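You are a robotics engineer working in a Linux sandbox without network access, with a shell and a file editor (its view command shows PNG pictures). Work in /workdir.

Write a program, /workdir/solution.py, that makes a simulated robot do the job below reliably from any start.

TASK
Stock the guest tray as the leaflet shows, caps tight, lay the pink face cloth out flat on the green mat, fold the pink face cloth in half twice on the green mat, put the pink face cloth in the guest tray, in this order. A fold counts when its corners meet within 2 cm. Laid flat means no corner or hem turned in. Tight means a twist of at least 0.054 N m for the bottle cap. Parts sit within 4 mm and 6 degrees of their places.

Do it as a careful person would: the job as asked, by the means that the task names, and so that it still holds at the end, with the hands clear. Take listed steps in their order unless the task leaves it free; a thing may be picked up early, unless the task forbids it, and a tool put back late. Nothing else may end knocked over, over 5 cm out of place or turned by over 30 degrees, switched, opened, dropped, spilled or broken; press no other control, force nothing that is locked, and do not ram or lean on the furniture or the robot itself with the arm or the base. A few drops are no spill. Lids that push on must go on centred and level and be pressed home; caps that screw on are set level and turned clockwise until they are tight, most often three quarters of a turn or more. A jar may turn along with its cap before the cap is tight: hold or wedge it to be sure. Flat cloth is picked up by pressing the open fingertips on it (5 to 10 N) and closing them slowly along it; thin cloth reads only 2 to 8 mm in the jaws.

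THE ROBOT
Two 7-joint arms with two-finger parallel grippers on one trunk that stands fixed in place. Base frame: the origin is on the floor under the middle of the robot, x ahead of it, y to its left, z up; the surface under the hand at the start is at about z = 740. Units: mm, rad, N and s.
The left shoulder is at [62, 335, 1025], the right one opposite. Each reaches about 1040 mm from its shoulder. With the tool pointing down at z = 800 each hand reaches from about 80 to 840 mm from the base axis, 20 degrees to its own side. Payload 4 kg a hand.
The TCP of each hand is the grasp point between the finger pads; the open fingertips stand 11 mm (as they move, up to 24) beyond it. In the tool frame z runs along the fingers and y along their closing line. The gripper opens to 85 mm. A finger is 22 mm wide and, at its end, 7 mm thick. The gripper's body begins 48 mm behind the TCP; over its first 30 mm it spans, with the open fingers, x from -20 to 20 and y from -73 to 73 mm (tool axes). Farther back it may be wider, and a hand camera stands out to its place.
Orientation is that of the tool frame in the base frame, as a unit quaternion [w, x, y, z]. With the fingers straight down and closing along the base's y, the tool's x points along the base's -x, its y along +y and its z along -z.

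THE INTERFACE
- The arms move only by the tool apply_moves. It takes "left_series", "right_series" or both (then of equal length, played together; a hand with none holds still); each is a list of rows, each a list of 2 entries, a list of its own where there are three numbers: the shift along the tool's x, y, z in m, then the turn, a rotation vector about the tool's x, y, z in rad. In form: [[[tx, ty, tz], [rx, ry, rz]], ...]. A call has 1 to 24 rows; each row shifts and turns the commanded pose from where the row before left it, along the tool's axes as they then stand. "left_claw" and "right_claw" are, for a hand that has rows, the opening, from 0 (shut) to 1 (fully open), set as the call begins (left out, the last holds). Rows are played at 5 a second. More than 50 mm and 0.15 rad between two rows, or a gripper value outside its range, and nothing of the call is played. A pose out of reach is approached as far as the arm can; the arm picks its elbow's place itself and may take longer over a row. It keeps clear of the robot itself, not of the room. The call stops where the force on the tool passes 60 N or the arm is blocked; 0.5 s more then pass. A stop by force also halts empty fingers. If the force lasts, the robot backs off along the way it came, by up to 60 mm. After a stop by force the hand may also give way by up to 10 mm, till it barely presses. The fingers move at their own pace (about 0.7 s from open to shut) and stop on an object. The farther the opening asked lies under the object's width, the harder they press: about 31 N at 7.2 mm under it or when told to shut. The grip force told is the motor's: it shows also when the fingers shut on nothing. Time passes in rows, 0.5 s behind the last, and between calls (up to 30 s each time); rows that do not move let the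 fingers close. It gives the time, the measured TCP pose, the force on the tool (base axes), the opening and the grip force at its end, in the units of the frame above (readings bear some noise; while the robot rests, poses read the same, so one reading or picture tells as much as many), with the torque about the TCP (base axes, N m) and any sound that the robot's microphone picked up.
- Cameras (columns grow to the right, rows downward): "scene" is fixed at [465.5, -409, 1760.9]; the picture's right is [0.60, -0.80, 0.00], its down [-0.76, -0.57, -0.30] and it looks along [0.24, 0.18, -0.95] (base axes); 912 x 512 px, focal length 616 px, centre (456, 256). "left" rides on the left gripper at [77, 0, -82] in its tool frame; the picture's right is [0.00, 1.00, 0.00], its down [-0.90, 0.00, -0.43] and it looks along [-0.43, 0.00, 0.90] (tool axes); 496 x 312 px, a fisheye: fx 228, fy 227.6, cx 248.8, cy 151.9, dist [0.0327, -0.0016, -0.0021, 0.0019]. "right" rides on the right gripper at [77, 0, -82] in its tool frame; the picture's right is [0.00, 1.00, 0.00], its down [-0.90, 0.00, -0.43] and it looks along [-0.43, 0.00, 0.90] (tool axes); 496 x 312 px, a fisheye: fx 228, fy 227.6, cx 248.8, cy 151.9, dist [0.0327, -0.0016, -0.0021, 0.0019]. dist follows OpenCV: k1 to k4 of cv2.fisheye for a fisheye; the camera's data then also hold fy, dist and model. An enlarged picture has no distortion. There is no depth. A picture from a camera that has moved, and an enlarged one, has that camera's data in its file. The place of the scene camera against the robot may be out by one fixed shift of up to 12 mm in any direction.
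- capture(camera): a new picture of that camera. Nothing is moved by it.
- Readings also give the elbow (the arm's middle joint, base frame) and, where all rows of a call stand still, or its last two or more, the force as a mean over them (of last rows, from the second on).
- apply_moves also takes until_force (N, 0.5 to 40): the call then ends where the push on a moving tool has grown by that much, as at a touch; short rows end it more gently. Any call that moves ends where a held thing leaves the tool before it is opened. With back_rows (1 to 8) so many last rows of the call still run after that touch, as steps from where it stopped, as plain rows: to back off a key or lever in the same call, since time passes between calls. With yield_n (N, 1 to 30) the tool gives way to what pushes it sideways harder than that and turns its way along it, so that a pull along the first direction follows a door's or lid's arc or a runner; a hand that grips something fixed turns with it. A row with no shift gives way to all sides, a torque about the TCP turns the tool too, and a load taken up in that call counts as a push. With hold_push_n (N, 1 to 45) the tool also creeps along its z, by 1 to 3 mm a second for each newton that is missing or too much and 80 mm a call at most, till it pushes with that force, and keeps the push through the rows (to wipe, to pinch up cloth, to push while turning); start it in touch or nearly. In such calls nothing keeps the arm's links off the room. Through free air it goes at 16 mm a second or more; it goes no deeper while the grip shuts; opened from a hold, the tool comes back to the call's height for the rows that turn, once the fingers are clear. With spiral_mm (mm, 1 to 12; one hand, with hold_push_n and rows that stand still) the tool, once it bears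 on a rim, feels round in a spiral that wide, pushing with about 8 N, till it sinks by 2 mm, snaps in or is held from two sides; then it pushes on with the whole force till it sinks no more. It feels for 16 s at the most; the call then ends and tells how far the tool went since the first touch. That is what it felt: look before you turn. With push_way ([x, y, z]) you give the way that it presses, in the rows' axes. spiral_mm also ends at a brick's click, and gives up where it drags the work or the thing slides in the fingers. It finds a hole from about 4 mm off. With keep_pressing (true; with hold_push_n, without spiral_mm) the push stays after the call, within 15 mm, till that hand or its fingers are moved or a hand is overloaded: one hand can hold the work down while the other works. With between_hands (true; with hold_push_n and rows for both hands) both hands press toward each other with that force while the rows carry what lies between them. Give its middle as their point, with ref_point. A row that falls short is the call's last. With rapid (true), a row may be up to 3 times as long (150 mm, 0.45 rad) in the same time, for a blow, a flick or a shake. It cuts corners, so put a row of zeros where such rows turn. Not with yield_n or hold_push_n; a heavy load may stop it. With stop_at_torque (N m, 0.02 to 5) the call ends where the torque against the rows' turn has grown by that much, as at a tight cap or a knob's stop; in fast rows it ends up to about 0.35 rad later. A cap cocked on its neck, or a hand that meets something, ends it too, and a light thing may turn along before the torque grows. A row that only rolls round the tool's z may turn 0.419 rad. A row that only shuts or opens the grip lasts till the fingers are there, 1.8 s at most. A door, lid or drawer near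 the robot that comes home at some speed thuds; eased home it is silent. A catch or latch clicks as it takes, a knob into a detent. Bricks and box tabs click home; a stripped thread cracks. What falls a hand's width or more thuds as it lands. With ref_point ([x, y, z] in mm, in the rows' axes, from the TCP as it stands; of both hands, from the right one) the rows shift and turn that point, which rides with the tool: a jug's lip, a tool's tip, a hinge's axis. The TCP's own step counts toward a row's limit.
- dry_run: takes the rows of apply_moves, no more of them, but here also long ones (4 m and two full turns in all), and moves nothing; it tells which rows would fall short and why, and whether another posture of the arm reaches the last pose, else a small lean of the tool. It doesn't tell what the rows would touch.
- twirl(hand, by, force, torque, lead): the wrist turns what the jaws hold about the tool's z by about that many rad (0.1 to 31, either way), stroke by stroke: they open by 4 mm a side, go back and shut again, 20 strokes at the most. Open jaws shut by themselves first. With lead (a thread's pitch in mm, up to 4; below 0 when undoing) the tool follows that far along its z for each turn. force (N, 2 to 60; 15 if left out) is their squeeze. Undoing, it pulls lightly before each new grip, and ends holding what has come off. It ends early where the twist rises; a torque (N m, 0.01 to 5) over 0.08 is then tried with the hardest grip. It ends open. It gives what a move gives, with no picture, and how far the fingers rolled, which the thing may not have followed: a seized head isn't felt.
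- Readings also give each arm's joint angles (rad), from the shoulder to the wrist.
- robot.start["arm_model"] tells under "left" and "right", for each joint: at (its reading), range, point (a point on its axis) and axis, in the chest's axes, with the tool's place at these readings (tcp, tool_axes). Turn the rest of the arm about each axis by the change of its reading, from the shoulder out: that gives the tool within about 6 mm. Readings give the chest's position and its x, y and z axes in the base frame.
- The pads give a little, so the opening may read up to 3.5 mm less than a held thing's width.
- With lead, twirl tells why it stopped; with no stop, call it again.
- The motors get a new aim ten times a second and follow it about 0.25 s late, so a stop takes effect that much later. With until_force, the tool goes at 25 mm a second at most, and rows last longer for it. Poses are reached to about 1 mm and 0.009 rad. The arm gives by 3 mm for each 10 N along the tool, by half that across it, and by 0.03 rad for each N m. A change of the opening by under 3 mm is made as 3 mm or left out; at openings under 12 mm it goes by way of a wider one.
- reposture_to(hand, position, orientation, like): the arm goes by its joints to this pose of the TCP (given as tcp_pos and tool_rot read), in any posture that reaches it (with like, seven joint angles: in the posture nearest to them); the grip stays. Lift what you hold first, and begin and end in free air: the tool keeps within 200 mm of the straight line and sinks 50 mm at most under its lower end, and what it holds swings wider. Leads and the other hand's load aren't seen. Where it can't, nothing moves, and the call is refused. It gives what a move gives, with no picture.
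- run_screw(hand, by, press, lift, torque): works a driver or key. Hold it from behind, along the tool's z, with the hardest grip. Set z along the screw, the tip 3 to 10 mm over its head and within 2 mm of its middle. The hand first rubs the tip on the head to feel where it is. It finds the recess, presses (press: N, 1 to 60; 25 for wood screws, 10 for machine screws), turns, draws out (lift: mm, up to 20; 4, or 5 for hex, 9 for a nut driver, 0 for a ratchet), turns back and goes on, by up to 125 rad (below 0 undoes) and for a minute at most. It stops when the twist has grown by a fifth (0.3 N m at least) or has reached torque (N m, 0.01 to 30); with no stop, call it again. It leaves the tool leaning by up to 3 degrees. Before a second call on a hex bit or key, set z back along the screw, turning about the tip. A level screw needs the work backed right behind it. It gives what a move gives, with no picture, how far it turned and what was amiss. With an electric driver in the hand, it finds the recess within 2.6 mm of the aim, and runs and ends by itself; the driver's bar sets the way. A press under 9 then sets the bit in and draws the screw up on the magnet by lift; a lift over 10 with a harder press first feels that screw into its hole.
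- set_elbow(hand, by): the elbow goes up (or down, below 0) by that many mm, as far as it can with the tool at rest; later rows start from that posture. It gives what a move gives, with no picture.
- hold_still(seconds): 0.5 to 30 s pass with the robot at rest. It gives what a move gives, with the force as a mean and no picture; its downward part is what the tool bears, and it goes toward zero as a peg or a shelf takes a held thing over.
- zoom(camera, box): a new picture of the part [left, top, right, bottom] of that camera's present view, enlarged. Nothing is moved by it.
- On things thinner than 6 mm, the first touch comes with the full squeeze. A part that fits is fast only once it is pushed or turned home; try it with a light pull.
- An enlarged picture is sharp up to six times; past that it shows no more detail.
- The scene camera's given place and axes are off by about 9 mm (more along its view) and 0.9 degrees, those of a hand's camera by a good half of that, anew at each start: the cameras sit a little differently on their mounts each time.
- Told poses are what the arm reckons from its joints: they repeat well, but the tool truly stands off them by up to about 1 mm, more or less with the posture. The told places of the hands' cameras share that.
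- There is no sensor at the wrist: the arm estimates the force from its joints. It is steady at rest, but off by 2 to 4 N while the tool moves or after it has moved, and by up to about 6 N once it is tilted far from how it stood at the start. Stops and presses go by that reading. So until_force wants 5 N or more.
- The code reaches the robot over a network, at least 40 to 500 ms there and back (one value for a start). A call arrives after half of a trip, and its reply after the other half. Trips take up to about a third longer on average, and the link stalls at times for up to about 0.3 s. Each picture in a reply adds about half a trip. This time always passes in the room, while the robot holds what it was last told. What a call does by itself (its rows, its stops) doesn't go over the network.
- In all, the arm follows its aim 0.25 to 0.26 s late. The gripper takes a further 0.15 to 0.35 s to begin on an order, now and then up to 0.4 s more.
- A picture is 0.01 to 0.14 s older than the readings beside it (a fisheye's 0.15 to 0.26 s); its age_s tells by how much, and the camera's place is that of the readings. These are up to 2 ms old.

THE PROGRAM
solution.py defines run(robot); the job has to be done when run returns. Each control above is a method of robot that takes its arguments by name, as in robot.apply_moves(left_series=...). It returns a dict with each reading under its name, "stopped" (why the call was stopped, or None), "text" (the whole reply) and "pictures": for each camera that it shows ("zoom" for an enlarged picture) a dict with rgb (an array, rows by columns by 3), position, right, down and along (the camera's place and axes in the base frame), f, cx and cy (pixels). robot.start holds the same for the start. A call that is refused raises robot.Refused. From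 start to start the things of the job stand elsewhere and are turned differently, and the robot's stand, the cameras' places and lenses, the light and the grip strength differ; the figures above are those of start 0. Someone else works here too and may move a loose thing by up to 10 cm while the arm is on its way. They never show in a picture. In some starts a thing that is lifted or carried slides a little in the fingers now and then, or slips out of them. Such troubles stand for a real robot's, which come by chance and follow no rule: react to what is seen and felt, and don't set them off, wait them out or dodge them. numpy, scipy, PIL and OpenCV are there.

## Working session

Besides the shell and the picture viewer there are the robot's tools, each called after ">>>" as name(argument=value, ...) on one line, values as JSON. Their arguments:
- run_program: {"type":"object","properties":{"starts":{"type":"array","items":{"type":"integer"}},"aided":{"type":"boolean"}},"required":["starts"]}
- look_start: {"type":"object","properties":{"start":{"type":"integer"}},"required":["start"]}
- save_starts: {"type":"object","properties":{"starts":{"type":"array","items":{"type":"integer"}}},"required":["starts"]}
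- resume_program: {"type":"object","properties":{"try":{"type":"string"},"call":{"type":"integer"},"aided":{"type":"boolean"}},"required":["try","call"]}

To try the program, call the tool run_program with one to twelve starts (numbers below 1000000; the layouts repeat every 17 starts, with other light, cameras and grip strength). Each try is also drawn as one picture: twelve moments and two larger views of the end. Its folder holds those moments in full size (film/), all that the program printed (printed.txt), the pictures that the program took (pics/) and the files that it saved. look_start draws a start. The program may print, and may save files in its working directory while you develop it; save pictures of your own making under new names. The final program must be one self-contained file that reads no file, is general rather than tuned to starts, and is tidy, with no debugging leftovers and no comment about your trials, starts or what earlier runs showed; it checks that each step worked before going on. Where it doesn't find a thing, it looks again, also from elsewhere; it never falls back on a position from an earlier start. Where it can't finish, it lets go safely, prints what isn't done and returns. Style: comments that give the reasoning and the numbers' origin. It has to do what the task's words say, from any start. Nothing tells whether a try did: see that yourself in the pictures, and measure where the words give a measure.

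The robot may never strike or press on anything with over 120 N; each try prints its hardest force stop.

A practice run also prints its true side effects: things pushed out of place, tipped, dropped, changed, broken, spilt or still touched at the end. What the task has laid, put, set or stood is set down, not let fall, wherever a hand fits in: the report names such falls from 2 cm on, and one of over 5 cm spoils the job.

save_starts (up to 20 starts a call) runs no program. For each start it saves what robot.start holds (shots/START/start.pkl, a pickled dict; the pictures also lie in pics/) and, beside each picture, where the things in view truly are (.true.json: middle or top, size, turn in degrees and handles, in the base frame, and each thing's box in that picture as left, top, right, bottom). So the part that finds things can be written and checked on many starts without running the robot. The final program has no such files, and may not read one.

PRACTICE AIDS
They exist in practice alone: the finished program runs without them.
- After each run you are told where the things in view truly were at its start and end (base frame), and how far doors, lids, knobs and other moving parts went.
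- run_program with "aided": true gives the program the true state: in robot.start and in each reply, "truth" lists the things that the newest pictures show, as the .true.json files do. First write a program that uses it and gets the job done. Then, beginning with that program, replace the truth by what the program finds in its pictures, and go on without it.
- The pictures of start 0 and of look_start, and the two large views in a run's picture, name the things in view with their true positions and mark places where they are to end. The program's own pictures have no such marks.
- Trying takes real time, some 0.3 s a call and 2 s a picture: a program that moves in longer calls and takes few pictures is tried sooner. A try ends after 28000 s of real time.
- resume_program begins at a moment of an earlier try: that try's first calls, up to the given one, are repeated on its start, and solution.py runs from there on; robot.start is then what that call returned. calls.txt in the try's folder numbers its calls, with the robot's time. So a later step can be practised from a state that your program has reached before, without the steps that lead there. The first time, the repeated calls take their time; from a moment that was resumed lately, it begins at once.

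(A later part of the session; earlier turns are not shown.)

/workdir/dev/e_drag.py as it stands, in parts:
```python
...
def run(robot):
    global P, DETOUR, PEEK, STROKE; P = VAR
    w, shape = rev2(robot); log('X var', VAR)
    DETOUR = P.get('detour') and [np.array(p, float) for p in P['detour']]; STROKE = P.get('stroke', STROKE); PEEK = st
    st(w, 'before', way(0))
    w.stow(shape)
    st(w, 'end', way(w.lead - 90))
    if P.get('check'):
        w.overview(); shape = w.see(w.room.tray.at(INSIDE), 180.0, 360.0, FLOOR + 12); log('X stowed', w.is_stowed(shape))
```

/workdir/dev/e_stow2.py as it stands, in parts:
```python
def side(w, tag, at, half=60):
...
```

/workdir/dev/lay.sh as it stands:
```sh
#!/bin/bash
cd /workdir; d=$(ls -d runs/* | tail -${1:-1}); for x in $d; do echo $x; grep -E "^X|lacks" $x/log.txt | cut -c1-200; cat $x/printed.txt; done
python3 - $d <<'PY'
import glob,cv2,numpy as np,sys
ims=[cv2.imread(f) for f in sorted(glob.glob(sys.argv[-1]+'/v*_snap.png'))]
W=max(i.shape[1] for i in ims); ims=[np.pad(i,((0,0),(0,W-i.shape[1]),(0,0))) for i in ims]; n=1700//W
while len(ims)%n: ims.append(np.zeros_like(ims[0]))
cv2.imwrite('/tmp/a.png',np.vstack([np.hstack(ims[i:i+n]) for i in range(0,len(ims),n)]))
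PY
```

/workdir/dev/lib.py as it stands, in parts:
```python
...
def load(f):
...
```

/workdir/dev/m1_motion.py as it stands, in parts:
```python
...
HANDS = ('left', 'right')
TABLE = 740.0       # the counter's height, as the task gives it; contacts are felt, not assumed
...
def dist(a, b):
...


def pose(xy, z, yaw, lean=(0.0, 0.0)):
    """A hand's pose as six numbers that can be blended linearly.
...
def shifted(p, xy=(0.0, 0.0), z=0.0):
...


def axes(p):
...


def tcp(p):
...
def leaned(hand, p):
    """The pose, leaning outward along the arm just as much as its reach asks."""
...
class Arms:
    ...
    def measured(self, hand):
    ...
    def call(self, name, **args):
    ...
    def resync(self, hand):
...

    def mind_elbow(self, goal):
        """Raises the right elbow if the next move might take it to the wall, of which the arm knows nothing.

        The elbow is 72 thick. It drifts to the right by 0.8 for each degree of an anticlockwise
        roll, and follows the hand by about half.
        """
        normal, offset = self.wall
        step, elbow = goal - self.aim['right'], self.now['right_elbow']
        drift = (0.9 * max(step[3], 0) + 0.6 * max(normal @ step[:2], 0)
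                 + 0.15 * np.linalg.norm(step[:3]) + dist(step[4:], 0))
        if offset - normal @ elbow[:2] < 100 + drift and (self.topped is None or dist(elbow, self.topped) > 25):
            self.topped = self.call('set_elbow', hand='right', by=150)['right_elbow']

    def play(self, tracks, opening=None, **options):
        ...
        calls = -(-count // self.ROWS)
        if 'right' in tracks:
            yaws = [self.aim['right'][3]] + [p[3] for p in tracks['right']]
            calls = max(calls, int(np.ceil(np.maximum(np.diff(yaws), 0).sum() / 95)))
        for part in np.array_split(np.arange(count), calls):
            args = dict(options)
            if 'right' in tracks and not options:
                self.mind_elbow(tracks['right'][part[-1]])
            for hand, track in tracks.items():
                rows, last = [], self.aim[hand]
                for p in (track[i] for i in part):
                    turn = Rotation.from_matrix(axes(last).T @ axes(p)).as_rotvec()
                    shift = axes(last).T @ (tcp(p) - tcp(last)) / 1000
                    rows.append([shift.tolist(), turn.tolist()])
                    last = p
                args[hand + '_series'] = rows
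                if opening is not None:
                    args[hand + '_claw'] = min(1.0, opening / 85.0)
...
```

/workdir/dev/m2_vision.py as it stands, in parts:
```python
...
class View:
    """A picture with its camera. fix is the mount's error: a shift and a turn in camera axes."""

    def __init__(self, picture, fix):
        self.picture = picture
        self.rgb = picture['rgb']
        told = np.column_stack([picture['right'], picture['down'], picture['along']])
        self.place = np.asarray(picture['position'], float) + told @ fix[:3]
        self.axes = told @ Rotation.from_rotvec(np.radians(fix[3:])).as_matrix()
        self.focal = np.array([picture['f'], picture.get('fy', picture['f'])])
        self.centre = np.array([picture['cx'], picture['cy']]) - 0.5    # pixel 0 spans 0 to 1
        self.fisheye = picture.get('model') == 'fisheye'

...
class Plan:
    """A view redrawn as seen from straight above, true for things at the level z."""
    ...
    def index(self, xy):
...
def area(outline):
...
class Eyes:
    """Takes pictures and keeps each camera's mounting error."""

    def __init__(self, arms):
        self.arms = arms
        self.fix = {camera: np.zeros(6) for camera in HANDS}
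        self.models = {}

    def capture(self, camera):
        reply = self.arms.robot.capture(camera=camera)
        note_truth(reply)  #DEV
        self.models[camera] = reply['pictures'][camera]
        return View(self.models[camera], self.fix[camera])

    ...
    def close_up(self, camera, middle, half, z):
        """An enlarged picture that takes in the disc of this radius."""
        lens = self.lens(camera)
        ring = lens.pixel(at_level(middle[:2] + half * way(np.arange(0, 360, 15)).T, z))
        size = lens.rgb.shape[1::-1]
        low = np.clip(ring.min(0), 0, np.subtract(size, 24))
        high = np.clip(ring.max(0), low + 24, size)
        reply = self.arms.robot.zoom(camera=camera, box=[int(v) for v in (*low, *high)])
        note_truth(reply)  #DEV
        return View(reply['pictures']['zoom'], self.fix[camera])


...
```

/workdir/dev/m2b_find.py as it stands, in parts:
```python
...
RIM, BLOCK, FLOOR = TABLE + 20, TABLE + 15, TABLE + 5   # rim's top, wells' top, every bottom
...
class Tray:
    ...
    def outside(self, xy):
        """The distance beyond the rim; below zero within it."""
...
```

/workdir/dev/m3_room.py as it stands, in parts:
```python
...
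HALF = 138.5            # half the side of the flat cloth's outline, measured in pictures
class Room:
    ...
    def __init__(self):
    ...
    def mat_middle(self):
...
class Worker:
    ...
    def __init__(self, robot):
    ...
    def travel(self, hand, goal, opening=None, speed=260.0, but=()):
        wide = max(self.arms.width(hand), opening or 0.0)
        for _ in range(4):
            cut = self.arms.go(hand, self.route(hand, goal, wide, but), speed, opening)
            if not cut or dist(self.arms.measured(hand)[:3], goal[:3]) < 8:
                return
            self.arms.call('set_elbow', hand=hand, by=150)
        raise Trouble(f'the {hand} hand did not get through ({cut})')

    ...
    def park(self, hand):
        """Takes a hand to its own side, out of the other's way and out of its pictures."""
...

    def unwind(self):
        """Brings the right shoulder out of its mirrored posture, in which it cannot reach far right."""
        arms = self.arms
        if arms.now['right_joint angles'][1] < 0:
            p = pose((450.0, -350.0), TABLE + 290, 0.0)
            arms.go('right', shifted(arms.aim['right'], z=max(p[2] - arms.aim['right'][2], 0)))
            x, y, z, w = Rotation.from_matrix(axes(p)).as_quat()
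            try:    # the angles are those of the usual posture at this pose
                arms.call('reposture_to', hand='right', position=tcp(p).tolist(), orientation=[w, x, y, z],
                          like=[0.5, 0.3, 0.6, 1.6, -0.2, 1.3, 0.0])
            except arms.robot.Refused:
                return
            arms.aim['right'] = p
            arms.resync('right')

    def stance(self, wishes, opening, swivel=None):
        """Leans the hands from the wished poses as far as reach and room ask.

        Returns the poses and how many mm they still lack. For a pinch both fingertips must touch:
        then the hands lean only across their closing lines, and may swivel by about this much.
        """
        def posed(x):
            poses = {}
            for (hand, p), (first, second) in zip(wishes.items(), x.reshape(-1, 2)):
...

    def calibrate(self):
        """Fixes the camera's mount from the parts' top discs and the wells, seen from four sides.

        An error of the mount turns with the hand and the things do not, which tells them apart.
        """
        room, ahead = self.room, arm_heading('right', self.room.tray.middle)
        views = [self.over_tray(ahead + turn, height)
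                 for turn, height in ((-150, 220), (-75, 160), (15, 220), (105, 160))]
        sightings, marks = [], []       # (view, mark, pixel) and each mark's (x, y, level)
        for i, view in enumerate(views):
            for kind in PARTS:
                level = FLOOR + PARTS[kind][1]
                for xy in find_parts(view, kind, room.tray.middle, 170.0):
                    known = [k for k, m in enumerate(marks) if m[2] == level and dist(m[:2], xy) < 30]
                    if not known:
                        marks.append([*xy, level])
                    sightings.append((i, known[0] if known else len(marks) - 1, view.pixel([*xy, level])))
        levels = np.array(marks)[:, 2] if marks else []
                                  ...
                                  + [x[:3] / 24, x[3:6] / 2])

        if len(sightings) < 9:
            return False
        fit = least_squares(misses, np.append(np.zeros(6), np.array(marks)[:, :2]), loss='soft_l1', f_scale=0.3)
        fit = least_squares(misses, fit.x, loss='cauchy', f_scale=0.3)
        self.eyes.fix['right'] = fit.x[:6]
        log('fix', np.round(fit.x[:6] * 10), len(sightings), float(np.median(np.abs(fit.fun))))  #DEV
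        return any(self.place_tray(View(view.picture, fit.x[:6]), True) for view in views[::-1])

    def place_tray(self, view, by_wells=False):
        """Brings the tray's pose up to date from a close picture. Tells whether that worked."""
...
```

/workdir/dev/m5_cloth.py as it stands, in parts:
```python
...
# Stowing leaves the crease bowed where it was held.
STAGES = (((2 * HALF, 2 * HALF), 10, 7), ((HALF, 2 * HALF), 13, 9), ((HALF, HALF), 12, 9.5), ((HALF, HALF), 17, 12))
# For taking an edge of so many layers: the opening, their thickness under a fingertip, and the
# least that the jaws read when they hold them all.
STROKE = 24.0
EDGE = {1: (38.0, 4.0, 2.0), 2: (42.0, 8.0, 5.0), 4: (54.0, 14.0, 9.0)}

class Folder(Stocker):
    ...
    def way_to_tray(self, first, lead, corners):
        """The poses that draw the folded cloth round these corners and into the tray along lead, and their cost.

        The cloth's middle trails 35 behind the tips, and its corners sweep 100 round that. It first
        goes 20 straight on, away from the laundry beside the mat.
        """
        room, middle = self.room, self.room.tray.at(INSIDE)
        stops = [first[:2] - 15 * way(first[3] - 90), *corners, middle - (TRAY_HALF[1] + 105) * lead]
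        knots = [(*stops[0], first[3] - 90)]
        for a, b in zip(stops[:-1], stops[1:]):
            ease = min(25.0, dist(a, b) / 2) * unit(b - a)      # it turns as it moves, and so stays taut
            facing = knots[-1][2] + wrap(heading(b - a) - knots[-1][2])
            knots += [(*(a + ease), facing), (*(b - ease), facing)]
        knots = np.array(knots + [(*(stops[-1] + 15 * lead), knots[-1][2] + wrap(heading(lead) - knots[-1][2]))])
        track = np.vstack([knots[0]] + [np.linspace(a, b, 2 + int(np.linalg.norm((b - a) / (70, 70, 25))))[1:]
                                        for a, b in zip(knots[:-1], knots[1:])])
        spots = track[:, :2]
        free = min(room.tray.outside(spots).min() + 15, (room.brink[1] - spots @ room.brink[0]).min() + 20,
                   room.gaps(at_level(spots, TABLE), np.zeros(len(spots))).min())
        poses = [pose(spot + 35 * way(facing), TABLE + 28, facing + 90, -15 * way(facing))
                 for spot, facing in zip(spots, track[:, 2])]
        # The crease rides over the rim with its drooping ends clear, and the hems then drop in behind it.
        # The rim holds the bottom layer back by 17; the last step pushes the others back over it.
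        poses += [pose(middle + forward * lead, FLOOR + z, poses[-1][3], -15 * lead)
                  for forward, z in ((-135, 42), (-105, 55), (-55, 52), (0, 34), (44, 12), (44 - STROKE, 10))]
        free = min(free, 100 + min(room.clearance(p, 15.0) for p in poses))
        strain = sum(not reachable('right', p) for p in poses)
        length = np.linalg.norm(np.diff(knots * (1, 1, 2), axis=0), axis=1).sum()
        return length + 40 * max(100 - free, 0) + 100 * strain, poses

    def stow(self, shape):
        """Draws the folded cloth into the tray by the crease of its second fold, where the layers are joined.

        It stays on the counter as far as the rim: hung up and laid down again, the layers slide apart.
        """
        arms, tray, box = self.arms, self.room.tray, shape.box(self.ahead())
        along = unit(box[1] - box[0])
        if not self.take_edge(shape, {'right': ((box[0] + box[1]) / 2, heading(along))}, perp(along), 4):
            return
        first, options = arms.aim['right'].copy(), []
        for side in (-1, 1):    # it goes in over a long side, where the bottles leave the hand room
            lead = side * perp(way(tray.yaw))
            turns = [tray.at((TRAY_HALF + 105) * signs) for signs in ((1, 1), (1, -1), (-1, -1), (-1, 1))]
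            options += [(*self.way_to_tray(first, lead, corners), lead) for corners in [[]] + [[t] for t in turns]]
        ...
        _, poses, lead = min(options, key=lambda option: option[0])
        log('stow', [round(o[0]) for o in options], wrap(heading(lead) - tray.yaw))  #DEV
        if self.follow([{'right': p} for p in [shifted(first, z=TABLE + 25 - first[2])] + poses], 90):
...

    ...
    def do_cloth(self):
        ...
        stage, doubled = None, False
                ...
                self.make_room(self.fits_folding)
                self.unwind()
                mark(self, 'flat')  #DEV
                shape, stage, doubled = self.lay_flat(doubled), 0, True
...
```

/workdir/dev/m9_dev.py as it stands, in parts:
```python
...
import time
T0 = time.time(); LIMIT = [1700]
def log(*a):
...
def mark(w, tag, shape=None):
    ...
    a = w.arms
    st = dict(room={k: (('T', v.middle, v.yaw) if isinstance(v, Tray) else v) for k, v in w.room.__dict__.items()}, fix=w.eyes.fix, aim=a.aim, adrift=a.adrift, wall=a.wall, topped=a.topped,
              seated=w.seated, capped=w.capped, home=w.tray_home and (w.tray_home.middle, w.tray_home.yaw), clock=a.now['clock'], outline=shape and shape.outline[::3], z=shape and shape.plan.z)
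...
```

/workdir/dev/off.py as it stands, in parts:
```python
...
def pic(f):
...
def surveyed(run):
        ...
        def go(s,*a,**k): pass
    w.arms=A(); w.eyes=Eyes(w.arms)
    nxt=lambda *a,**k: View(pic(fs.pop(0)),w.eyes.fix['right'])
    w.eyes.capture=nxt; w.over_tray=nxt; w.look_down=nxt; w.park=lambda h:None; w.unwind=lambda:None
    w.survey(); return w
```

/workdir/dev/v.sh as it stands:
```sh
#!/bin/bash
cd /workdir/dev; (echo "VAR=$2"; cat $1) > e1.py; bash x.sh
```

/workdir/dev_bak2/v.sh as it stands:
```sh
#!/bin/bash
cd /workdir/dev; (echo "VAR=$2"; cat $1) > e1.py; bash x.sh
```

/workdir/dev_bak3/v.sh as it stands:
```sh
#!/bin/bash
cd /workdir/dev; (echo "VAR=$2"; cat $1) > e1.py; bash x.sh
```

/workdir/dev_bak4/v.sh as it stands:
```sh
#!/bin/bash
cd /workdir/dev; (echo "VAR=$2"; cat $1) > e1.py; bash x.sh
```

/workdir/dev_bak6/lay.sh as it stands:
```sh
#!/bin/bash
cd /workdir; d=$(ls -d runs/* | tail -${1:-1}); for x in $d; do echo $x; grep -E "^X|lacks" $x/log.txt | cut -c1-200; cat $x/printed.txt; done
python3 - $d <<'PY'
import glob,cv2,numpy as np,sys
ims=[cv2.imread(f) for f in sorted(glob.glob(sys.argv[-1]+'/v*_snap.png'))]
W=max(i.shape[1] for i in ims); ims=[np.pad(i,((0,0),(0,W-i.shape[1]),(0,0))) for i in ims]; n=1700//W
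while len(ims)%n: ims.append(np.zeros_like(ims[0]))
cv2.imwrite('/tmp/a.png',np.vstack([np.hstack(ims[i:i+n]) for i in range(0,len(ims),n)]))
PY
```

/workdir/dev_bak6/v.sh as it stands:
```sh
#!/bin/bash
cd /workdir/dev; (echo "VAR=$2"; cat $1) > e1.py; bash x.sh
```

```bash
cd /workdir; python3 - <<'E'
s=open('dev/m1_motion.py').read()
a=s.index("    def mind_elbow(self, goal):"); b=s.index("            for hand, track in tracks.items():\n                rows, last")
s=s[:a]+'''    def mind_elbow(self, track):
        """Keeps the right elbow off the wall, of which the arm knows nothing. Returns how many rows are safe.

        The elbow is 72 thick. It drifts to the right by 0.8 for each degree of an anticlockwise
        roll and by up to 8 for each degree that the lean changes, and follows the hand by about half.
        """
        normal, offset = self.wall
        steps, elbow = np.array(track) - self.aim['right'], self.now['right_elbow']
        drift = (0.9 * np.maximum(steps[:, 3], 0) + 0.6 * np.maximum(steps[:, :2] @ normal, 0)
                 + 0.15 * np.linalg.norm(steps[:, :3], axis=1) + 8 * np.linalg.norm(steps[:, 4:], axis=1))
        if offset - normal @ elbow[:2] < 100 + drift.max() and (self.topped is None or dist(elbow, self.topped) > 25):
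            elbow = self.topped = self.call('set_elbow', hand='right', by=150)['right_elbow']
        return max(1, np.sum(np.maximum.accumulate(drift) < max(offset - normal @ elbow[:2] - 65, 100)))

    def play(self, tracks, opening=None, **options):
        """Plays lists of poses, one a row. Returns why the motion ended early, or None."""
        left = np.arange(len(next(iter(tracks.values()))))
        while len(left):
            part = np.array_split(left, -(-len(left) // self.ROWS))[0]
            if 'right' in tracks and not options:
                part = part[:self.mind_elbow([tracks['right'][i] for i in part])]
            left, args = left[len(part):], dict(options)
'''+s[b:]
open('dev/m1_motion.py','w').write(s)

s=open('dev/m2_vision.py').read()
s=s.replace('''    """Takes pictures and keeps each camera's mounting error."""
''','''    """Takes pictures, and keeps each camera's mounting error and the gains that undo a colour cast."""
''').replace('''        self.models = {}

''','''        self.gains = np.ones(3)
        self.models = {}

    def view(self, camera, picture):
        return View(picture, self.fix[camera], self.gains)

''').replace("return View(self.models[camera], self.fix[camera])","return self.view(camera, self.models[camera])").replace("return View(reply['pictures']['zoom'], self.fix[camera])","return self.view(camera, reply['pictures']['zoom'])")
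s=s.replace('''    def __init__(self, picture, fix):
        self.picture = picture
        self.rgb = picture['rgb']
''','''    def __init__(self, picture, fix, gains=None):
        self.picture = picture
        self.rgb = picture['rgb'] if gains is None else cv2.transform(picture['rgb'], np.diag(gains))
''')
open('dev/m2_vision.py','w').write(s)

s=open('dev/m3_room.py').read()
s=s.replace('''        sightings, marks = [], []       # (view, mark, pixel) and each mark's (x, y, level)
''','''        self.balance(views)
        views = [self.eyes.view('right', view.picture) for view in views]
        sightings, marks = [], []       # (view, mark, pixel) and each mark's (x, y, level)
''').replace("self.place_tray(View(view.picture, fit.x[:6]), True)","self.place_tray(self.eyes.view('right', view.picture), True)")
s=s.replace('''    def calibrate(self):''','''    def balance(self, views):
        """Sets the colour gains so that the tray's wood has the chroma for which all cuts are given."""
        plans = [Plan(view, self.room.tray.middle, 160.0, FLOOR, 3.0) for view in views]
        wood = [plan.lit & (self.room.tray.outside(plan.grid) < -12) & (plan.warm > 0.3) & (plan.rosy < 0.13)
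                for plan in plans]
        if np.sum(wood) > 2000:
            red, blue = np.median(np.hstack([(plan.red[w], plan.blue[w]) for plan, w in zip(plans, wood)]), axis=1)
            self.eyes.gains = np.clip(self.eyes.gains * np.exp([0.22 - red, 0.0, -0.42 - blue]), 0.8, 1.25)
        log('gains', self.eyes.gains * 100, np.sum(wood))  #DEV

    def calibrate(self):''')
a=s.index("    def unwind(self):"); b=s.index("    def stance(self")
s=s[:a]+'''    def unwind(self, hand, shoulder=False):
        """Brings an empty hand's wrist, and if asked the shoulder, out of their mirrored postures.

        Mirrored, the wrist soon meets its stop, and the shoulder cannot reach far to its own side.
        """
        arms, joints = self.arms, self.arms.now[hand + '_joint angles']
        if joints[5] < -0.3 and abs(joints[4]) > 1.6 or shoulder and joints[1] < 0:
            p = pose((450.0, 330.0 if hand == 'left' else -330.0), TABLE + 290, 0.0)
            up = leaned(hand, shifted(arms.aim[hand], z=max(p[2] - arms.aim[hand][2], 0)))
            arms.go(hand, [up, pose(p, p[2], up[3])])
            x, y, z, w = Rotation.from_matrix(axes(p)).as_quat()
            try:    # the angles are those of the usual posture at this pose
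                arms.call('reposture_to', hand=hand, position=tcp(p).tolist(), orientation=[w, x, y, z],
                          like=[0.5, 0.3, 0.6, 1.6, -0.2, 1.3, 0.0])
            except arms.robot.Refused:
                return
            arms.aim[hand] = p
            arms.resync(hand)

'''+s[b:]
s=s.replace("                self.unwind()\n","                self.unwind('right', shoulder=True)\n")
s=s.replace('''        for _ in range(4):
            cut = self.arms.go(hand, self.route''','''        for _ in range(4):
            self.unwind(hand)
            cut = self.arms.go(hand, self.route''')
open('dev/m3_room.py','w').write(s)

s=open('dev/m5_cloth.py').read()
s=s.replace("                self.unwind()\n","                self.unwind('right', shoulder=True)\n")
s=s.replace("STROKE = 24.0\n","").replace("(44 - STROKE, 10)","(20, 10)")
s=s.replace("""        log('stow', [round(o[0])""","""        # Opening takes the hand 25 further on, so it leans already as it will have to then.
        poses[-1][4:] = poses[-2][4:] = self.stance({'right': shifted(poses[-1], 25 * lead)}, 50.0)[0]['right'][4:]
        log('stow', [round(o[0])""")
s=s.replace("((HALF, HALF), 17, 12))","((HALF, HALF), 18, 14))")
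open('dev/m5_cloth.py','w').write(s)
s=open('dev/off.py').read()
s=s.replace("View(pic(fs.pop(0)),w.eyes.fix['right'])","w.eyes.view('right',pic(fs.pop(0)))").replace("w.unwind=lambda:None","w.unwind=lambda *a,**k:None")
open('dev/off.py','w').write(s)
s=open('dev/m9_dev.py').read()
s=s.replace("fix=w.eyes.fix, aim","fix=w.eyes.fix, gains=w.eyes.gains, aim").replace("LIMIT = [1700]","LIMIT = [2200]")
open('dev/m9_dev.py','w').write(s)
E
cat > /tmp/t11.py <<'E'
exec(open('/workdir/dev/off.py').read())
out=[]
def log(*a):
    if a[0] in('gains','fix'): out.append([np.round(x).astype(int).tolist() if isinstance(x,np.ndarray) else round(float(x),2) for x in a[1:]])
for d in sys.argv[1:]:
    run=os.path.basename(d); out.clear()
    try:
        w=surveyed(run); r=w.room
        print(run,out,'tray',r.tray.middle.round(),round(r.tray.yaw),'wall',round(r.wall[1]),round(r.brink[1]),'mat',r.mat_middle().round(),'leaf',r.leaflet and np.round(r.leaflet[1:]),'heap',r.heap is not None and round(area(r.heap)),flush=True)
    except Exception as e: print(run,out,repr(e),flush=True)
E
(python3 /tmp/t11.py runs/074_* > /tmp/o1.txt 2>&1 &  python3 /tmp/t11.py runs/061_* > /tmp/o2.txt 2>&1; wait); cat /tmp/o1.txt /tmp/o2.txt; python3 - <<'E'
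import pickle,numpy as np
exec(open('/workdir/dev/off.py').read())
for d in sorted(glob.glob('/workdir/runs/074_*')):
    ms=sorted(glob.glob(d+'/mark_flat*.pkl'))
    if ms:
        r=pickle.load(open(ms[0],'rb'))['room']; print(d[-4:],'wall',round(r['wall'][1]),round(r['brink'][1]),(sum(n*o for n,o in r['mat'])/2).round(),r['leaflet'] and np.round(r['leaflet'][1:]))
E
```

```text
074_start3402 [[[102, 100, 105], 15326.0], [[18, 45, -111, -8, 0, 0], 20.0, 0.13]] tray [ 545. -382.] 69 wall 639 -263 mat [ 690. -165.] leaf [873. 337.] heap 23902
074_start3404 [[[102, 100, 94], 14941.0], [[-43, -12, 12, -6, -1, 0], 20.0, 0.09]] tray [ 454. -431.] 195 wall 585 -199 mat [ 641. -114.] leaf [807. 358.] heap 25848
074_start3405 [[[102, 100, 97], 14826.0], [[-15, -7, 108, 1, 0, 0], 20.0, 0.06]] tray [ 550. -374.] 271 wall 644 -203 mat [ 641. -168.] leaf [830.  99.] heap 26282
074_start3407 [[[101, 100, 98], 14915.0], [[-35, -13, 35, -2, 4, 2], 19.0, 0.12]] tray [ 533. -356.] 97 wall 646 -205 mat [ 641. -166.] leaf [785. 245.] heap 26326
074_start3408 [[[103, 100, 97], 15063.0], [[-51, -20, -12, 3, -1, 0], 21.0, 0.09]] tray [ 484. -410.] 190 wall 591 -211 mat [ 642. -114.] leaf [818. 323.] heap 25624
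074_start3409 [[[100, 100, 100], 15050.0], [[13, -6, 86, -5, -2, -1], 22.0, 0.09]] tray [ 542. -325.] 189 wall 590 -205 mat [ 641. -116.] leaf [875. 333.] heap 24578
074_start3410 [[[101, 100, 102], 15048.0], [[-54, -6, 80, 0, 0, 1], 18.0, 0.1]] tray [ 485. -407.] 104 wall 588 -205 mat [ 641. -118.] leaf [826. 153.] heap 25040
074_start3411 [[[100, 100, 104], 15139.0], [[-13, 29, 7, -2, -1, 0], 20.0, 0.11]] tray [ 556. -536.] 125 wall 692 -260 mat [ 693. -214.] leaf [841. 449.] heap 25162
074_start3412 [[[93, 100, 117], 16258.0], [[-18, 15, 143, -8, -3, -1], 21.0, 0.11]] tray [ 495. -412.] 33 wall 585 -204 mat [ 639. -116.] leaf [795. 110.] heap 25200
074_start3413 [[[101, 100, 104], 15256.0], [[64, 23, -31, 2, -1, -1], 20.0, 0.09]] tray [ 487. -390.] 56 wall 588 -197 mat [ 640. -114.] leaf [778. 192.] heap 26416
074_start3414 [[[101, 100, 101], 15155.0], [[-5, -42, 63, -3, 2, 1], 22.0, 0.11]] tray [ 450. -359.] 151 wall 587 -203 mat [ 640. -113.] leaf [827. 359.] heap 25288
074_start3416 [[[99, 100, 96], 15018.0], [[13, -22, 34, 0, 2, 1], 20.0, 0.09]] tray [ 484. -415.] 233 wall 592 -214 mat [ 643. -114.] leaf [877. 311.] heap 24846
061_start1700 [[[105, 100, 97], 14898.0], [[12, 10, 12, -3, -1, 0], 21.0, 0.06]] tray [ 530. -300.] 70 wall 591 -208 mat [ 642. -116.] leaf [832. 384.] heap 25194
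061_start1701 [[[99, 100, 104], 15181.0], [[33, -7, 40, -2, -4, -2], 20.0, 0.09]] tray [ 462. -380.] 199 wall 593 -203 mat [ 639. -117.] leaf [856. 291.] heap 26730
061_start1702 [[[97, 100, 101], 15317.0], [[79, -67, 70, 1, -1, -1], 19.0, 0.09]] tray [ 545. -384.] 69 wall 636 -258 mat [ 694. -167.] leaf [872. 327.] heap 23672
061_start1703 [[[94, 100, 105], 15480.0], [[11, -2, -94, 2, 1, 0], 21.0, 0.1]] tray [ 508. -359.] 305 wall 591 -208 mat [ 639. -114.] leaf [829. 217.] heap 24520
061_start1704 [[[103, 100, 95], 14860.0], [[26, -33, -15, 0, 2, 0], 20.0, 0.09]] tray [ 453. -432.] 195 wall 585 -205 mat [ 643. -116.] leaf [811. 353.] heap 25396
061_start1705 [[[99, 100, 102], 15248.0], [[52, -4, 69, -2, 0, -1], 20.0, 0.08]] tray [ 552. -373.] 272 wall 639 -210 mat [ 642. -168.] leaf [833.  98.] heap 26672
061_start1706 [[[98, 100, 103], 15181.0], [[-6, 22, 24, -3, -2, -1], 20.0, 0.1]] tray [ 455. -336.] 138 wall 588 -206 mat [ 640. -115.] leaf [839. 277.] heap 25268
061_start1707 [[[97, 100, 106], 15413.0], [[-4, -26, -18, 4, 2, 1], 19.0, 0.1]] tray [ 533. -359.] 97 wall 640 -208 mat [ 642. -168.] leaf [785. 249.] heap 26370
061_start1711 [[[100, 100, 100], 15134.0], [[-2, -65, -27, -3, -2, -1], 20.0, 0.09]] tray [ 554. -536.] 124 wall 684 -260 mat [ 692. -215.] leaf [838. 441.] heap 24528
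061_start1712 [[[107, 100, 95], 14718.0], [[28, -33, 27, -5, 0, 0], 19.0, 0.07]] tray [ 496. -413.] 33 wall 590 -196 mat [ 639. -116.] leaf [796. 104.] heap 25264
061_start1714 [[[97, 100, 101], 15260.0], [[-24, 8, 5, -4, 3, 1], 20.0, 0.08]] tray [ 450. -359.] 151 wall 592 -203 mat [ 640. -113.] leaf [827. 359.] heap 25514
061_start1715 [[[102, 100, 94], 14906.0], [[-14, 44, -2, 2, -3, -1], 18.0, 0.11]] tray [ 483. -468.] 98 wall 689 -195 mat [ 639. -216.] leaf [825. 477.] heap 25678
3402 wall 639 -263 [ 690. -165.] [873. 337.]
3404 wall 585 -199 [ 641. -114.] [808. 358.]
3405 wall 640 -203 [ 642. -167.] [830.  99.]
3407 wall 645 -205 [ 640. -166.] [784. 245.]
3408 wall 588 -208 [ 641. -114.] [818. 323.]
3409 wall 590 -206 [ 641. -116.] [875. 333.]
3410 wall 588 -206 [ 641. -118.] [827. 160.]
3411 wall 692 -260 [ 693. -214.] [841. 451.]
3413 wall 594 -197 [ 640. -114.] [779. 190.]
3414 wall 587 -204 [ 638. -113.] [827. 359.]
3416 wall 592 -211 [ 645. -114.] [877. 311.]
```

```bash
cd /workdir; python3 - <<'E'
s=open('dev/m1_motion.py').read()
s=s.replace("""        left = np.arange(len(next(iter(tracks.values()))))
        while len(left):
            part = np.array_split(left, -(-len(left) // self.ROWS))[0]""","""        rest = np.arange(len(next(iter(tracks.values()))))
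        while len(rest):
            part = np.array_split(rest, -(-len(rest) // self.ROWS))[0]""").replace("left, args = left[len(part):], dict(options)","rest, args = rest[len(part):], dict(options)")
s=s.replace("drift = (0.9 * np.maximum","drift = (1.05 * np.maximum").replace("It drifts to the right by 0.8 for each degree","It drifts to the right by about 1 for each degree")
open('dev/m1_motion.py','w').write(s)
s=open('dev/e_drag.py').read()
s+='''
    if P.get('flip'):
        for h in HANDS:
            j = list(w.arms.now[h + '_joint angles']); log('X joints', h, j)
            w.arms.now[h + '_joint angles'] = j[:4] + [3.0, -1.0, j[6]]
            w.park(h); log('X joints', h, w.arms.now[h + '_joint angles'], w.arms.measured(h))
'''
open('dev/e_drag.py','w').write(s)
E
bash dev/v.sh e_drag.py "dict(skip=('before','laid'),check=1,flip=1,detour=((420,-40),))"
```

```text
built
```

>>> resume_program(try="061_start1714", call=482, aided=true)

```text
start 1714: the program crashed; ended at 796 s after 1 calls; force stops 0; side effects: none; picture: runs/078_start1714/film.png
truly, at the start (base frame, mm): guest tray middle [450.0, -359.0, 750.0], turned 151.0 degrees; little shampoo bottle middle [355.0, -359.0, 780.0], turned 151.0 degrees; little lotion bottle middle [441.0, -407.0, 780.0], turned 151.0 degrees; round soap middle [402.0, -285.0, 757.0], turned 151.0 degrees; bottle cap middle [425.0, -345.0, 753.0], turned 151.0 degrees; bottle cap middle [491.0, -325.0, 753.0], turned 151.0 degrees; pink face cloth middle [819.0, -380.0, 762.0], its own corners [[859.0, -324.0, 743.0], [769.0, -363.0, 743.0], [776.0, -517.0, 743.0], [925.0, -342.0, 744.0]], 33% lying open; green mat top [640.0, -115.0, 740.0], turned -90.0 degrees; guest tray inside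 top [420.0, -343.0, 745.0], turned 151.0 degrees; yellow t-shirt middle [624.0, 154.0, 763.0], its own corners (two of the hem, then the upper outer ends) [[535.0, 135.0, 742.0], [605.0, 76.0, 755.0], [679.0, 67.0, 751.0], [589.0, 256.0, 741.0]], the middle of its top edge [731.0, 122.0, 754.0], 24% lying open; guest tray leaflet middle [931.0, -40.0, 873.0], turned -84.0 degrees
truly, at the end (base frame, mm): guest tray middle [454.0, -355.0, 750.0], turned 152.0 degrees; little shampoo bottle middle [507.0, -451.0, 780.0], turned 152.0 degrees; little lotion bottle middle [532.0, -405.0, 780.0], turned 152.0 degrees; round soap middle [560.0, -352.0, 757.0], turned 151.0 degrees; bottle cap middle [532.0, -405.0, 814.0], turned -29.0 degrees; bottle cap middle [507.0, -451.0, 814.0], turned -29.0 degrees; pink face cloth middle [586.0, -29.0, 752.0], its own corners [[654.0, 37.0, 750.0], [652.0, 39.0, 758.0], [650.0, 33.0, 766.0], [653.0, 30.0, 743.0]], 27% lying open; green mat top [640.0, -115.0, 740.0], turned -90.0 degrees; guest tray inside top [425.0, -339.0, 745.0], turned 152.0 degrees; folded blue t-shirt middle [611.0, 394.0, 770.0], turned -89.0 degrees; folded blue t-shirt middle [607.0, 387.0, 750.0], turned -91.0 degrees; yellow t-shirt middle [624.0, 154.0, 763.0], its own corners (two of the hem, then the upper outer ends) [[535.0, 135.0, 742.0], [605.0, 76.0, 755.0], [679.0, 67.0, 751.0], [589.0, 256.0, 741.0]], the middle of its top edge [731.0, 122.0, 754.0], 24% lying open
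Traceback (most recent call last):
  File "solution.py", line 2290, in run
    DETOUR = P.get('detour') and [np.array(p, float) for p in P['detour']]; STROKE = P.get('stroke', STROKE); PEEK = st
                                                                                                     ^^^^^^
NameError: name 'STROKE' is not defined
```

```bash
cd /workdir; bash dev/lay.sh; cut -c1-200 $(ls -d runs/* | tail -1)/trace.txt
```

```text
runs/078_start1714
X var {'skip': ('before', 'laid'), 'check': 1, 'flip': 1, 'detour': ((420, -40),)}
Traceback (most recent call last):
  File "solution.py", line 2290, in run
    DETOUR = P.get('detour') and [np.array(p, float) for p in P['detour']]; STROKE = P.get('stroke', STROKE); PEEK = st
                                                                                                     ^^^^^^
NameError: name 'STROKE' is not definedTraceback (most recent call last):
  File "<stdin>", line 3, in <module>
ValueError: max() iterable argument is empty
cut: runs/078_start1714/trace.txt: No such file or directory
```

```bash
cd /workdir; sed -i "s/; STROKE = P.get('stroke', STROKE)//; s/, PEEK, STROKE;/, PEEK;/" dev/e_drag.py; bash dev/v.sh e_drag.py "dict(skip=('before','laid'),check=1,flip=1,detour=((420,-40),))"
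```

```text
built
```

>>> resume_program(try="061_start1714", call=482, aided=true)

```text
start 1714: the program ran to its end; ended at 864 s after 42 calls; force stops 0; side effects: none; picture: runs/079_start1714/film.png
truly, at the start (base frame, mm): guest tray middle [450.0, -359.0, 750.0], turned 151.0 degrees; little shampoo bottle middle [355.0, -359.0, 780.0], turned 151.0 degrees; little lotion bottle middle [441.0, -407.0, 780.0], turned 151.0 degrees; round soap middle [402.0, -285.0, 757.0], turned 151.0 degrees; bottle cap middle [425.0, -345.0, 753.0], turned 151.0 degrees; bottle cap middle [491.0, -325.0, 753.0], turned 151.0 degrees; pink face cloth middle [819.0, -380.0, 762.0], its own corners [[859.0, -324.0, 743.0], [769.0, -363.0, 743.0], [776.0, -517.0, 743.0], [925.0, -342.0, 744.0]], 33% lying open; green mat top [640.0, -115.0, 740.0], turned -90.0 degrees; guest tray inside top [420.0, -343.0, 745.0], turned 151.0 degrees; yellow t-shirt middle [624.0, 154.0, 763.0], its own corners (two of the hem, then the upper outer ends) [[535.0, 135.0, 742.0], [605.0, 76.0, 755.0], [679.0, 67.0, 751.0], [589.0, 256.0, 741.0]], the middle of its top edge [731.0, 122.0, 754.0], 24% lying open; guest tray leaflet middle [931.0, -40.0, 873.0], turned -84.0 degrees
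truly, at the end (base frame, mm): guest tray middle [455.0, -355.0, 750.0], turned 152.0 degrees; little shampoo bottle middle [507.0, -451.0, 780.0], turned 152.0 degrees; little lotion bottle middle [532.0, -405.0, 780.0], turned 152.0 degrees; round soap middle [560.0, -352.0, 757.0], turned 151.0 degrees; bottle cap middle [532.0, -405.0, 814.0], turned -29.0 degrees; bottle cap middle [507.0, -451.0, 814.0], turned -29.0 degrees; pink face cloth middle [433.0, -336.0, 758.0], its own corners [[521.0, -314.0, 755.0], [521.0, -310.0, 764.0], [517.0, -318.0, 773.0], [524.0, -310.0, 748.0]], 25% lying open; green mat top [640.0, -115.0, 740.0], turned -90.0 degrees; guest tray inside top [425.0, -339.0, 745.0], turned 152.0 degrees; folded blue t-shirt middle [611.0, 394.0, 770.0], turned -89.0 degrees; folded blue t-shirt middle [607.0, 387.0, 750.0], turned -91.0 degrees; yellow t-shirt middle [624.0, 154.0, 763.0], its own corners (two of the hem, then the upper outer ends) [[535.0, 135.0, 742.0], [605.0, 76.0, 755.0], [679.0, 67.0, 751.0], [589.0, 256.0, 741.0]], the middle of its top edge [731.0, 122.0, 754.0], 24% lying open
```

```bash
cd /workdir; bash dev/lay.sh; cut -c1-200 $(ls -d runs/* | tail -1)/trace.txt
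```

```text
runs/079_start1714
X var {'skip': ('before', 'laid'), 'check': 1, 'flip': 1, 'detour': ((420, -40),)}
X end      side/lead [[2, -6], [1, -1], [-1, -4], [0, 5]] z [8, 15, 24, 33] spread 11 w 69.90 from tip [70, -111] 74 [0.0, -15.0]
X stowed True
X joints left [0.216, -0.021, 0.072, 2.061, 0.003, 1.101, -0.003]
X joints left [0.59, -0.035, 0.431, 2.068, 0.021, 1.103, -0.026] [329.9, 289.9, 970.5, -8.1, 0.1, 0.3]
X joints right [0.213, -0.12, 0.227, 2.152, 0.03, 0.864, -0.002]
X joints right [0.379, -0.033, 0.578, 2.07, 0.016, 1.098, -0.01] [329.7, -384.9, 969.4, -11.6, 0.1, 0.2]
[5/798.5] apply r [583.7, -77.0, 788.3, -1.3, 0.3, 15.1] F [-1.4, 1.5, 2.1] Tz 0.02 w 54.0 0.0 E [346, -216, 1311]  
[6/799.4] apply r [583.4, -77.1, 788.4, -1.3, 0.3, 14.9] F [-2.0, 1.9, 2.3] Tz 0.01 w 54.0 0.1 E [346, -216, 1312]  
[12/802.5] apply r [583.5, -77.1, 745.0, -1.3, 0.3, 15.1] F [-1.2, 1.1, 3.9] Tz 0.07 w 54.0 0.6 E [366, -214, 1290] {'until_force': 12} 
[17/803.8] apply r [584.0, -76.4, 744.9, -1.3, 0.4, 15.1] F [-1.1, -0.3, 6.3] Tz 0.07 w 54.0 0.2 E [366, -213, 1289] {'hold_push_n': 7} 
[24/805.5] apply r [584.4, -72.2, 744.9, -1.0, 0.3, 14.9] F [-0.4, 1.3, 7.3] Tz -0.1 w 46.4 0.1 E [366, -211, 1289] {'hold_push_n': 7} 
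[30/807.1] apply r [584.3, -67.9, 745.7, -1.0, 0.6, 15.3] F [-0.5, 1.2, 4.8] Tz -0.09 w 37.2 1.5 E [365, -210, 1289] {'hold_push_n': 7} 
[36/808.6] apply r [584.8, -62.5, 746.4, -1.5, 0.5, 15.3] F [0.5, 1.0, 9.3] Tz -0.07 w 28.3 3.2 E [365, -207, 1288] {'hold_push_n': 7} 
[45/810.2] apply r [585.2, -57.8, 748.2, -1.3, 0.3, 15.5] F [-1.8, 2.0, 9.5] Tz -0.02 w 19.5 3.0 E [364, -205, 1287] {'hold_push_n': 7} 
[52/811.8] apply r [585.1, -55.3, 748.7, -1.5, 0.3, 15.5] F [-1.1, 0.3, 10.1] Tz -0.02 w 14.7 8.1 E [364, -203, 1287] {'hold_push_n': 7} 
[61/813.6] apply r [585.3, -55.0, 749.5, -1.3, 0.4, 15.8] F [0.5, 2.0, 8.5] Tz 0.0 w 11.5 25.7 E [364, -205, 1288] {'hold_push_n': 7} 
[94/818.8] apply r [409.0, -50.4, 765.1, -78.2, 14.0, 2.5] F [-0.9, 1.5, 1.7] Tz -0.07 w 10.7 22.7 E [154, -80, 1350]  
[104/820.8] set_e r [409.3, -50.3, 765.0, -78.0, 14.3, 2.3] F [-1.2, 1.8, 2.2] Tz -0.06 w 10.7 22.6 E [186, -116, 1364] {'by': 150} ['right hand out of reach, approached as far as the arm can: row 1']
[132/825.3] apply r [506.2, -148.9, 768.0, 38.4, -9.1, 11.7] F [-0.1, 1.1, 2.4] Tz -0.11 w 10.7 22.6 E [389, -405, 1276]  
[149/827.8] set_e r [506.5, -149.2, 768.0, 38.4, -9.0, 11.6] F [0.3, 1.4, 1.5] Tz -0.07 w 10.7 22.5 E [351, -267, 1322] {'by': 150} ['right hand out of reach, approached as far as the arm can: row 1']
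[177/831.9] apply r [442.8, -307.6, 790.6, -27.4, 7.2, 13.1] F [0.2, 1.1, 2.9] Tz 0.27 w 10.7 22.5 E [264, -343, 1393]  
[190/833.9] apply r [416.9, -359.0, 756.2, -27.7, 7.4, 13.1] F [-3.2, -0.9, 7.3] Tz 0.14 w 10.7 22.2 E [282, -394, 1376]  
[196/835.0] apply r [416.6, -358.4, 757.2, -27.7, 7.4, 13.1] F [-1.2, -1.1, 5.1] Tz 0.1 w 10.7 22.7 E [281, -394, 1377] {'hold_push_n': 4} 
[203/836.5] apply r [414.0, -363.2, 757.0, -27.5, 7.2, 13.1] F [-0.1, 2.0, 3.0] Tz 0.14 w 23.9 0.4 E [280, -397, 1377] {'hold_push_n': 4} 
[208/837.6] apply r [411.6, -369.2, 755.1, -27.7, 7.4, 13.1] F [-0.9, -1.0, 2.4] Tz 0.09 w 37.2 0.1 E [280, -403, 1376] {'hold_push_n': 4} 
[213/838.6] apply r [408.4, -374.0, 753.6, -27.7, 7.4, 13.1] F [-0.6, 2.0, 2.8] Tz 0.12 w 50.0 0.1 E [280, -408, 1375] {'hold_push_n': 4} 
[219/839.9] apply r [408.6, -373.9, 753.8, -27.5, 7.2, 13.1] F [-0.6, 2.0, 2.8] Tz 0.12 w 50.0 0.1 E [280, -408, 1375]  
[223/841.4] apply r [407.7, -376.3, 777.2, -27.5, 7.2, 13.1] F [0.6, 0.5, 1.1] Tz 0.03 w 50.0 0.0 E [260, -392, 1390]  
[224/842.8] apply r [405.7, -379.6, 814.0, -27.5, 7.2, 13.1] F [-0.3, 0.8, 2.1] Tz 0.16 w 69.9 0.0 E [228, -373, 1408]  
[225/843.7] apply r [405.5, -379.7, 813.7, -27.7, 7.4, 13.1] F [-0.2, 0.7, 2.4] Tz 0.17 w 69.9 0.1 E [229, -374, 1408]  
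[228/844.9] set_e r [405.5, -379.7, 813.7, -27.7, 7.4, 13.1] F [-0.2, 0.8, 2.4] Tz 0.16 w 69.9 0.0 E [229, -374, 1408] {'by': 150} ['right hand out of reach, approached as far as the arm can: row 1']
[230/846.7] apply r [449.1, -357.3, 915.1, -6.0, 0.6, 1.0] F [-0.2, 0.7, 2.3] Tz -0.04 w 85.3 0.0 E [189, -318, 1425]  
[231/847.6] apply r [454.0, -355.5, 920.3, -3.9, -0.1, 0.2] F [-0.9, 0.4, 1.0] Tz -0.1 w 85.3 0.0 E [193, -316, 1424]  
[231/848.5] apply r [453.9, -355.3, 920.2, -3.9, -0.1, 0.2] F [-1.0, 0.3, 1.2] Tz -0.11 w 85.3 0.1 E [193, -316, 1424]  
[234/850.0] apply l [329.4, 290.1, 969.7, -8.1, 0.0, 0.1] F [-0.2, 0.0, 2.8] Tz -0.19 w 70.3 0.1 E [53, 337, 1445]  
[236/851.6] apply r [374.0, -338.6, 978.9, 0.0, 14.1, 0.0] F [-0.7, 1.4, 2.0] Tz -0.21 w 85.3 0.2 E [11, -346, 1442]  
[236/852.5] apply r [374.4, -338.8, 978.8, -0.1, 14.0, -0.0] F [-0.8, 1.5, 1.3] Tz -0.23 w 85.3 0.0 E [13, -346, 1443]  
[239/854.9] apply l [449.9, 330.9, 1029.5, -8.3, -0.1, 0.0] F [-0.4, 1.0, 1.7] Tz 0.01 w 70.3 0.2 E [145, 325, 1437]  
[241/856.7] repos l [450.1, 330.2, 1029.6, -0.1, -0.0, -0.1] F [-0.6, 0.7, 2.6] Tz -0.01 w 70.3 0.1 E [146, 296, 1435] {'position': [450.0, 330.0, 1054.0], 'orientation': [np.float64(0.0), np.float64(
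[243/858.4] apply l [329.9, 289.9, 970.5, -8.1, 0.1, 0.3] F [-0.2, 1.5, 1.2] Tz -0.2 w 70.3 0.1 E [54, 341, 1445]  
[244/860.3] apply r [450.3, -329.5, 1030.1, 0.1, -0.2, 0.1] F [-0.1, 0.8, 2.4] Tz 0.05 w 85.3 0.0 E [146, -319, 1437]  
[246/861.9] repos r [449.9, -329.9, 1030.0, 0.1, -0.1, -0.0] F [-0.8, 1.0, 1.7] Tz -0.05 w 85.3 0.1 E [146, -298, 1435] {'position': [450.0, -330.0, 1054.0], 'orientation': [np.float64(0.0), np.float6
[248/863.7] apply r [329.7, -384.9, 969.4, -11.6, 0.1, 0.2] F [-0.5, 0.4, 2.1] Tz 0.14 w 85.3 0.1 E [52, -340, 1445]  
```

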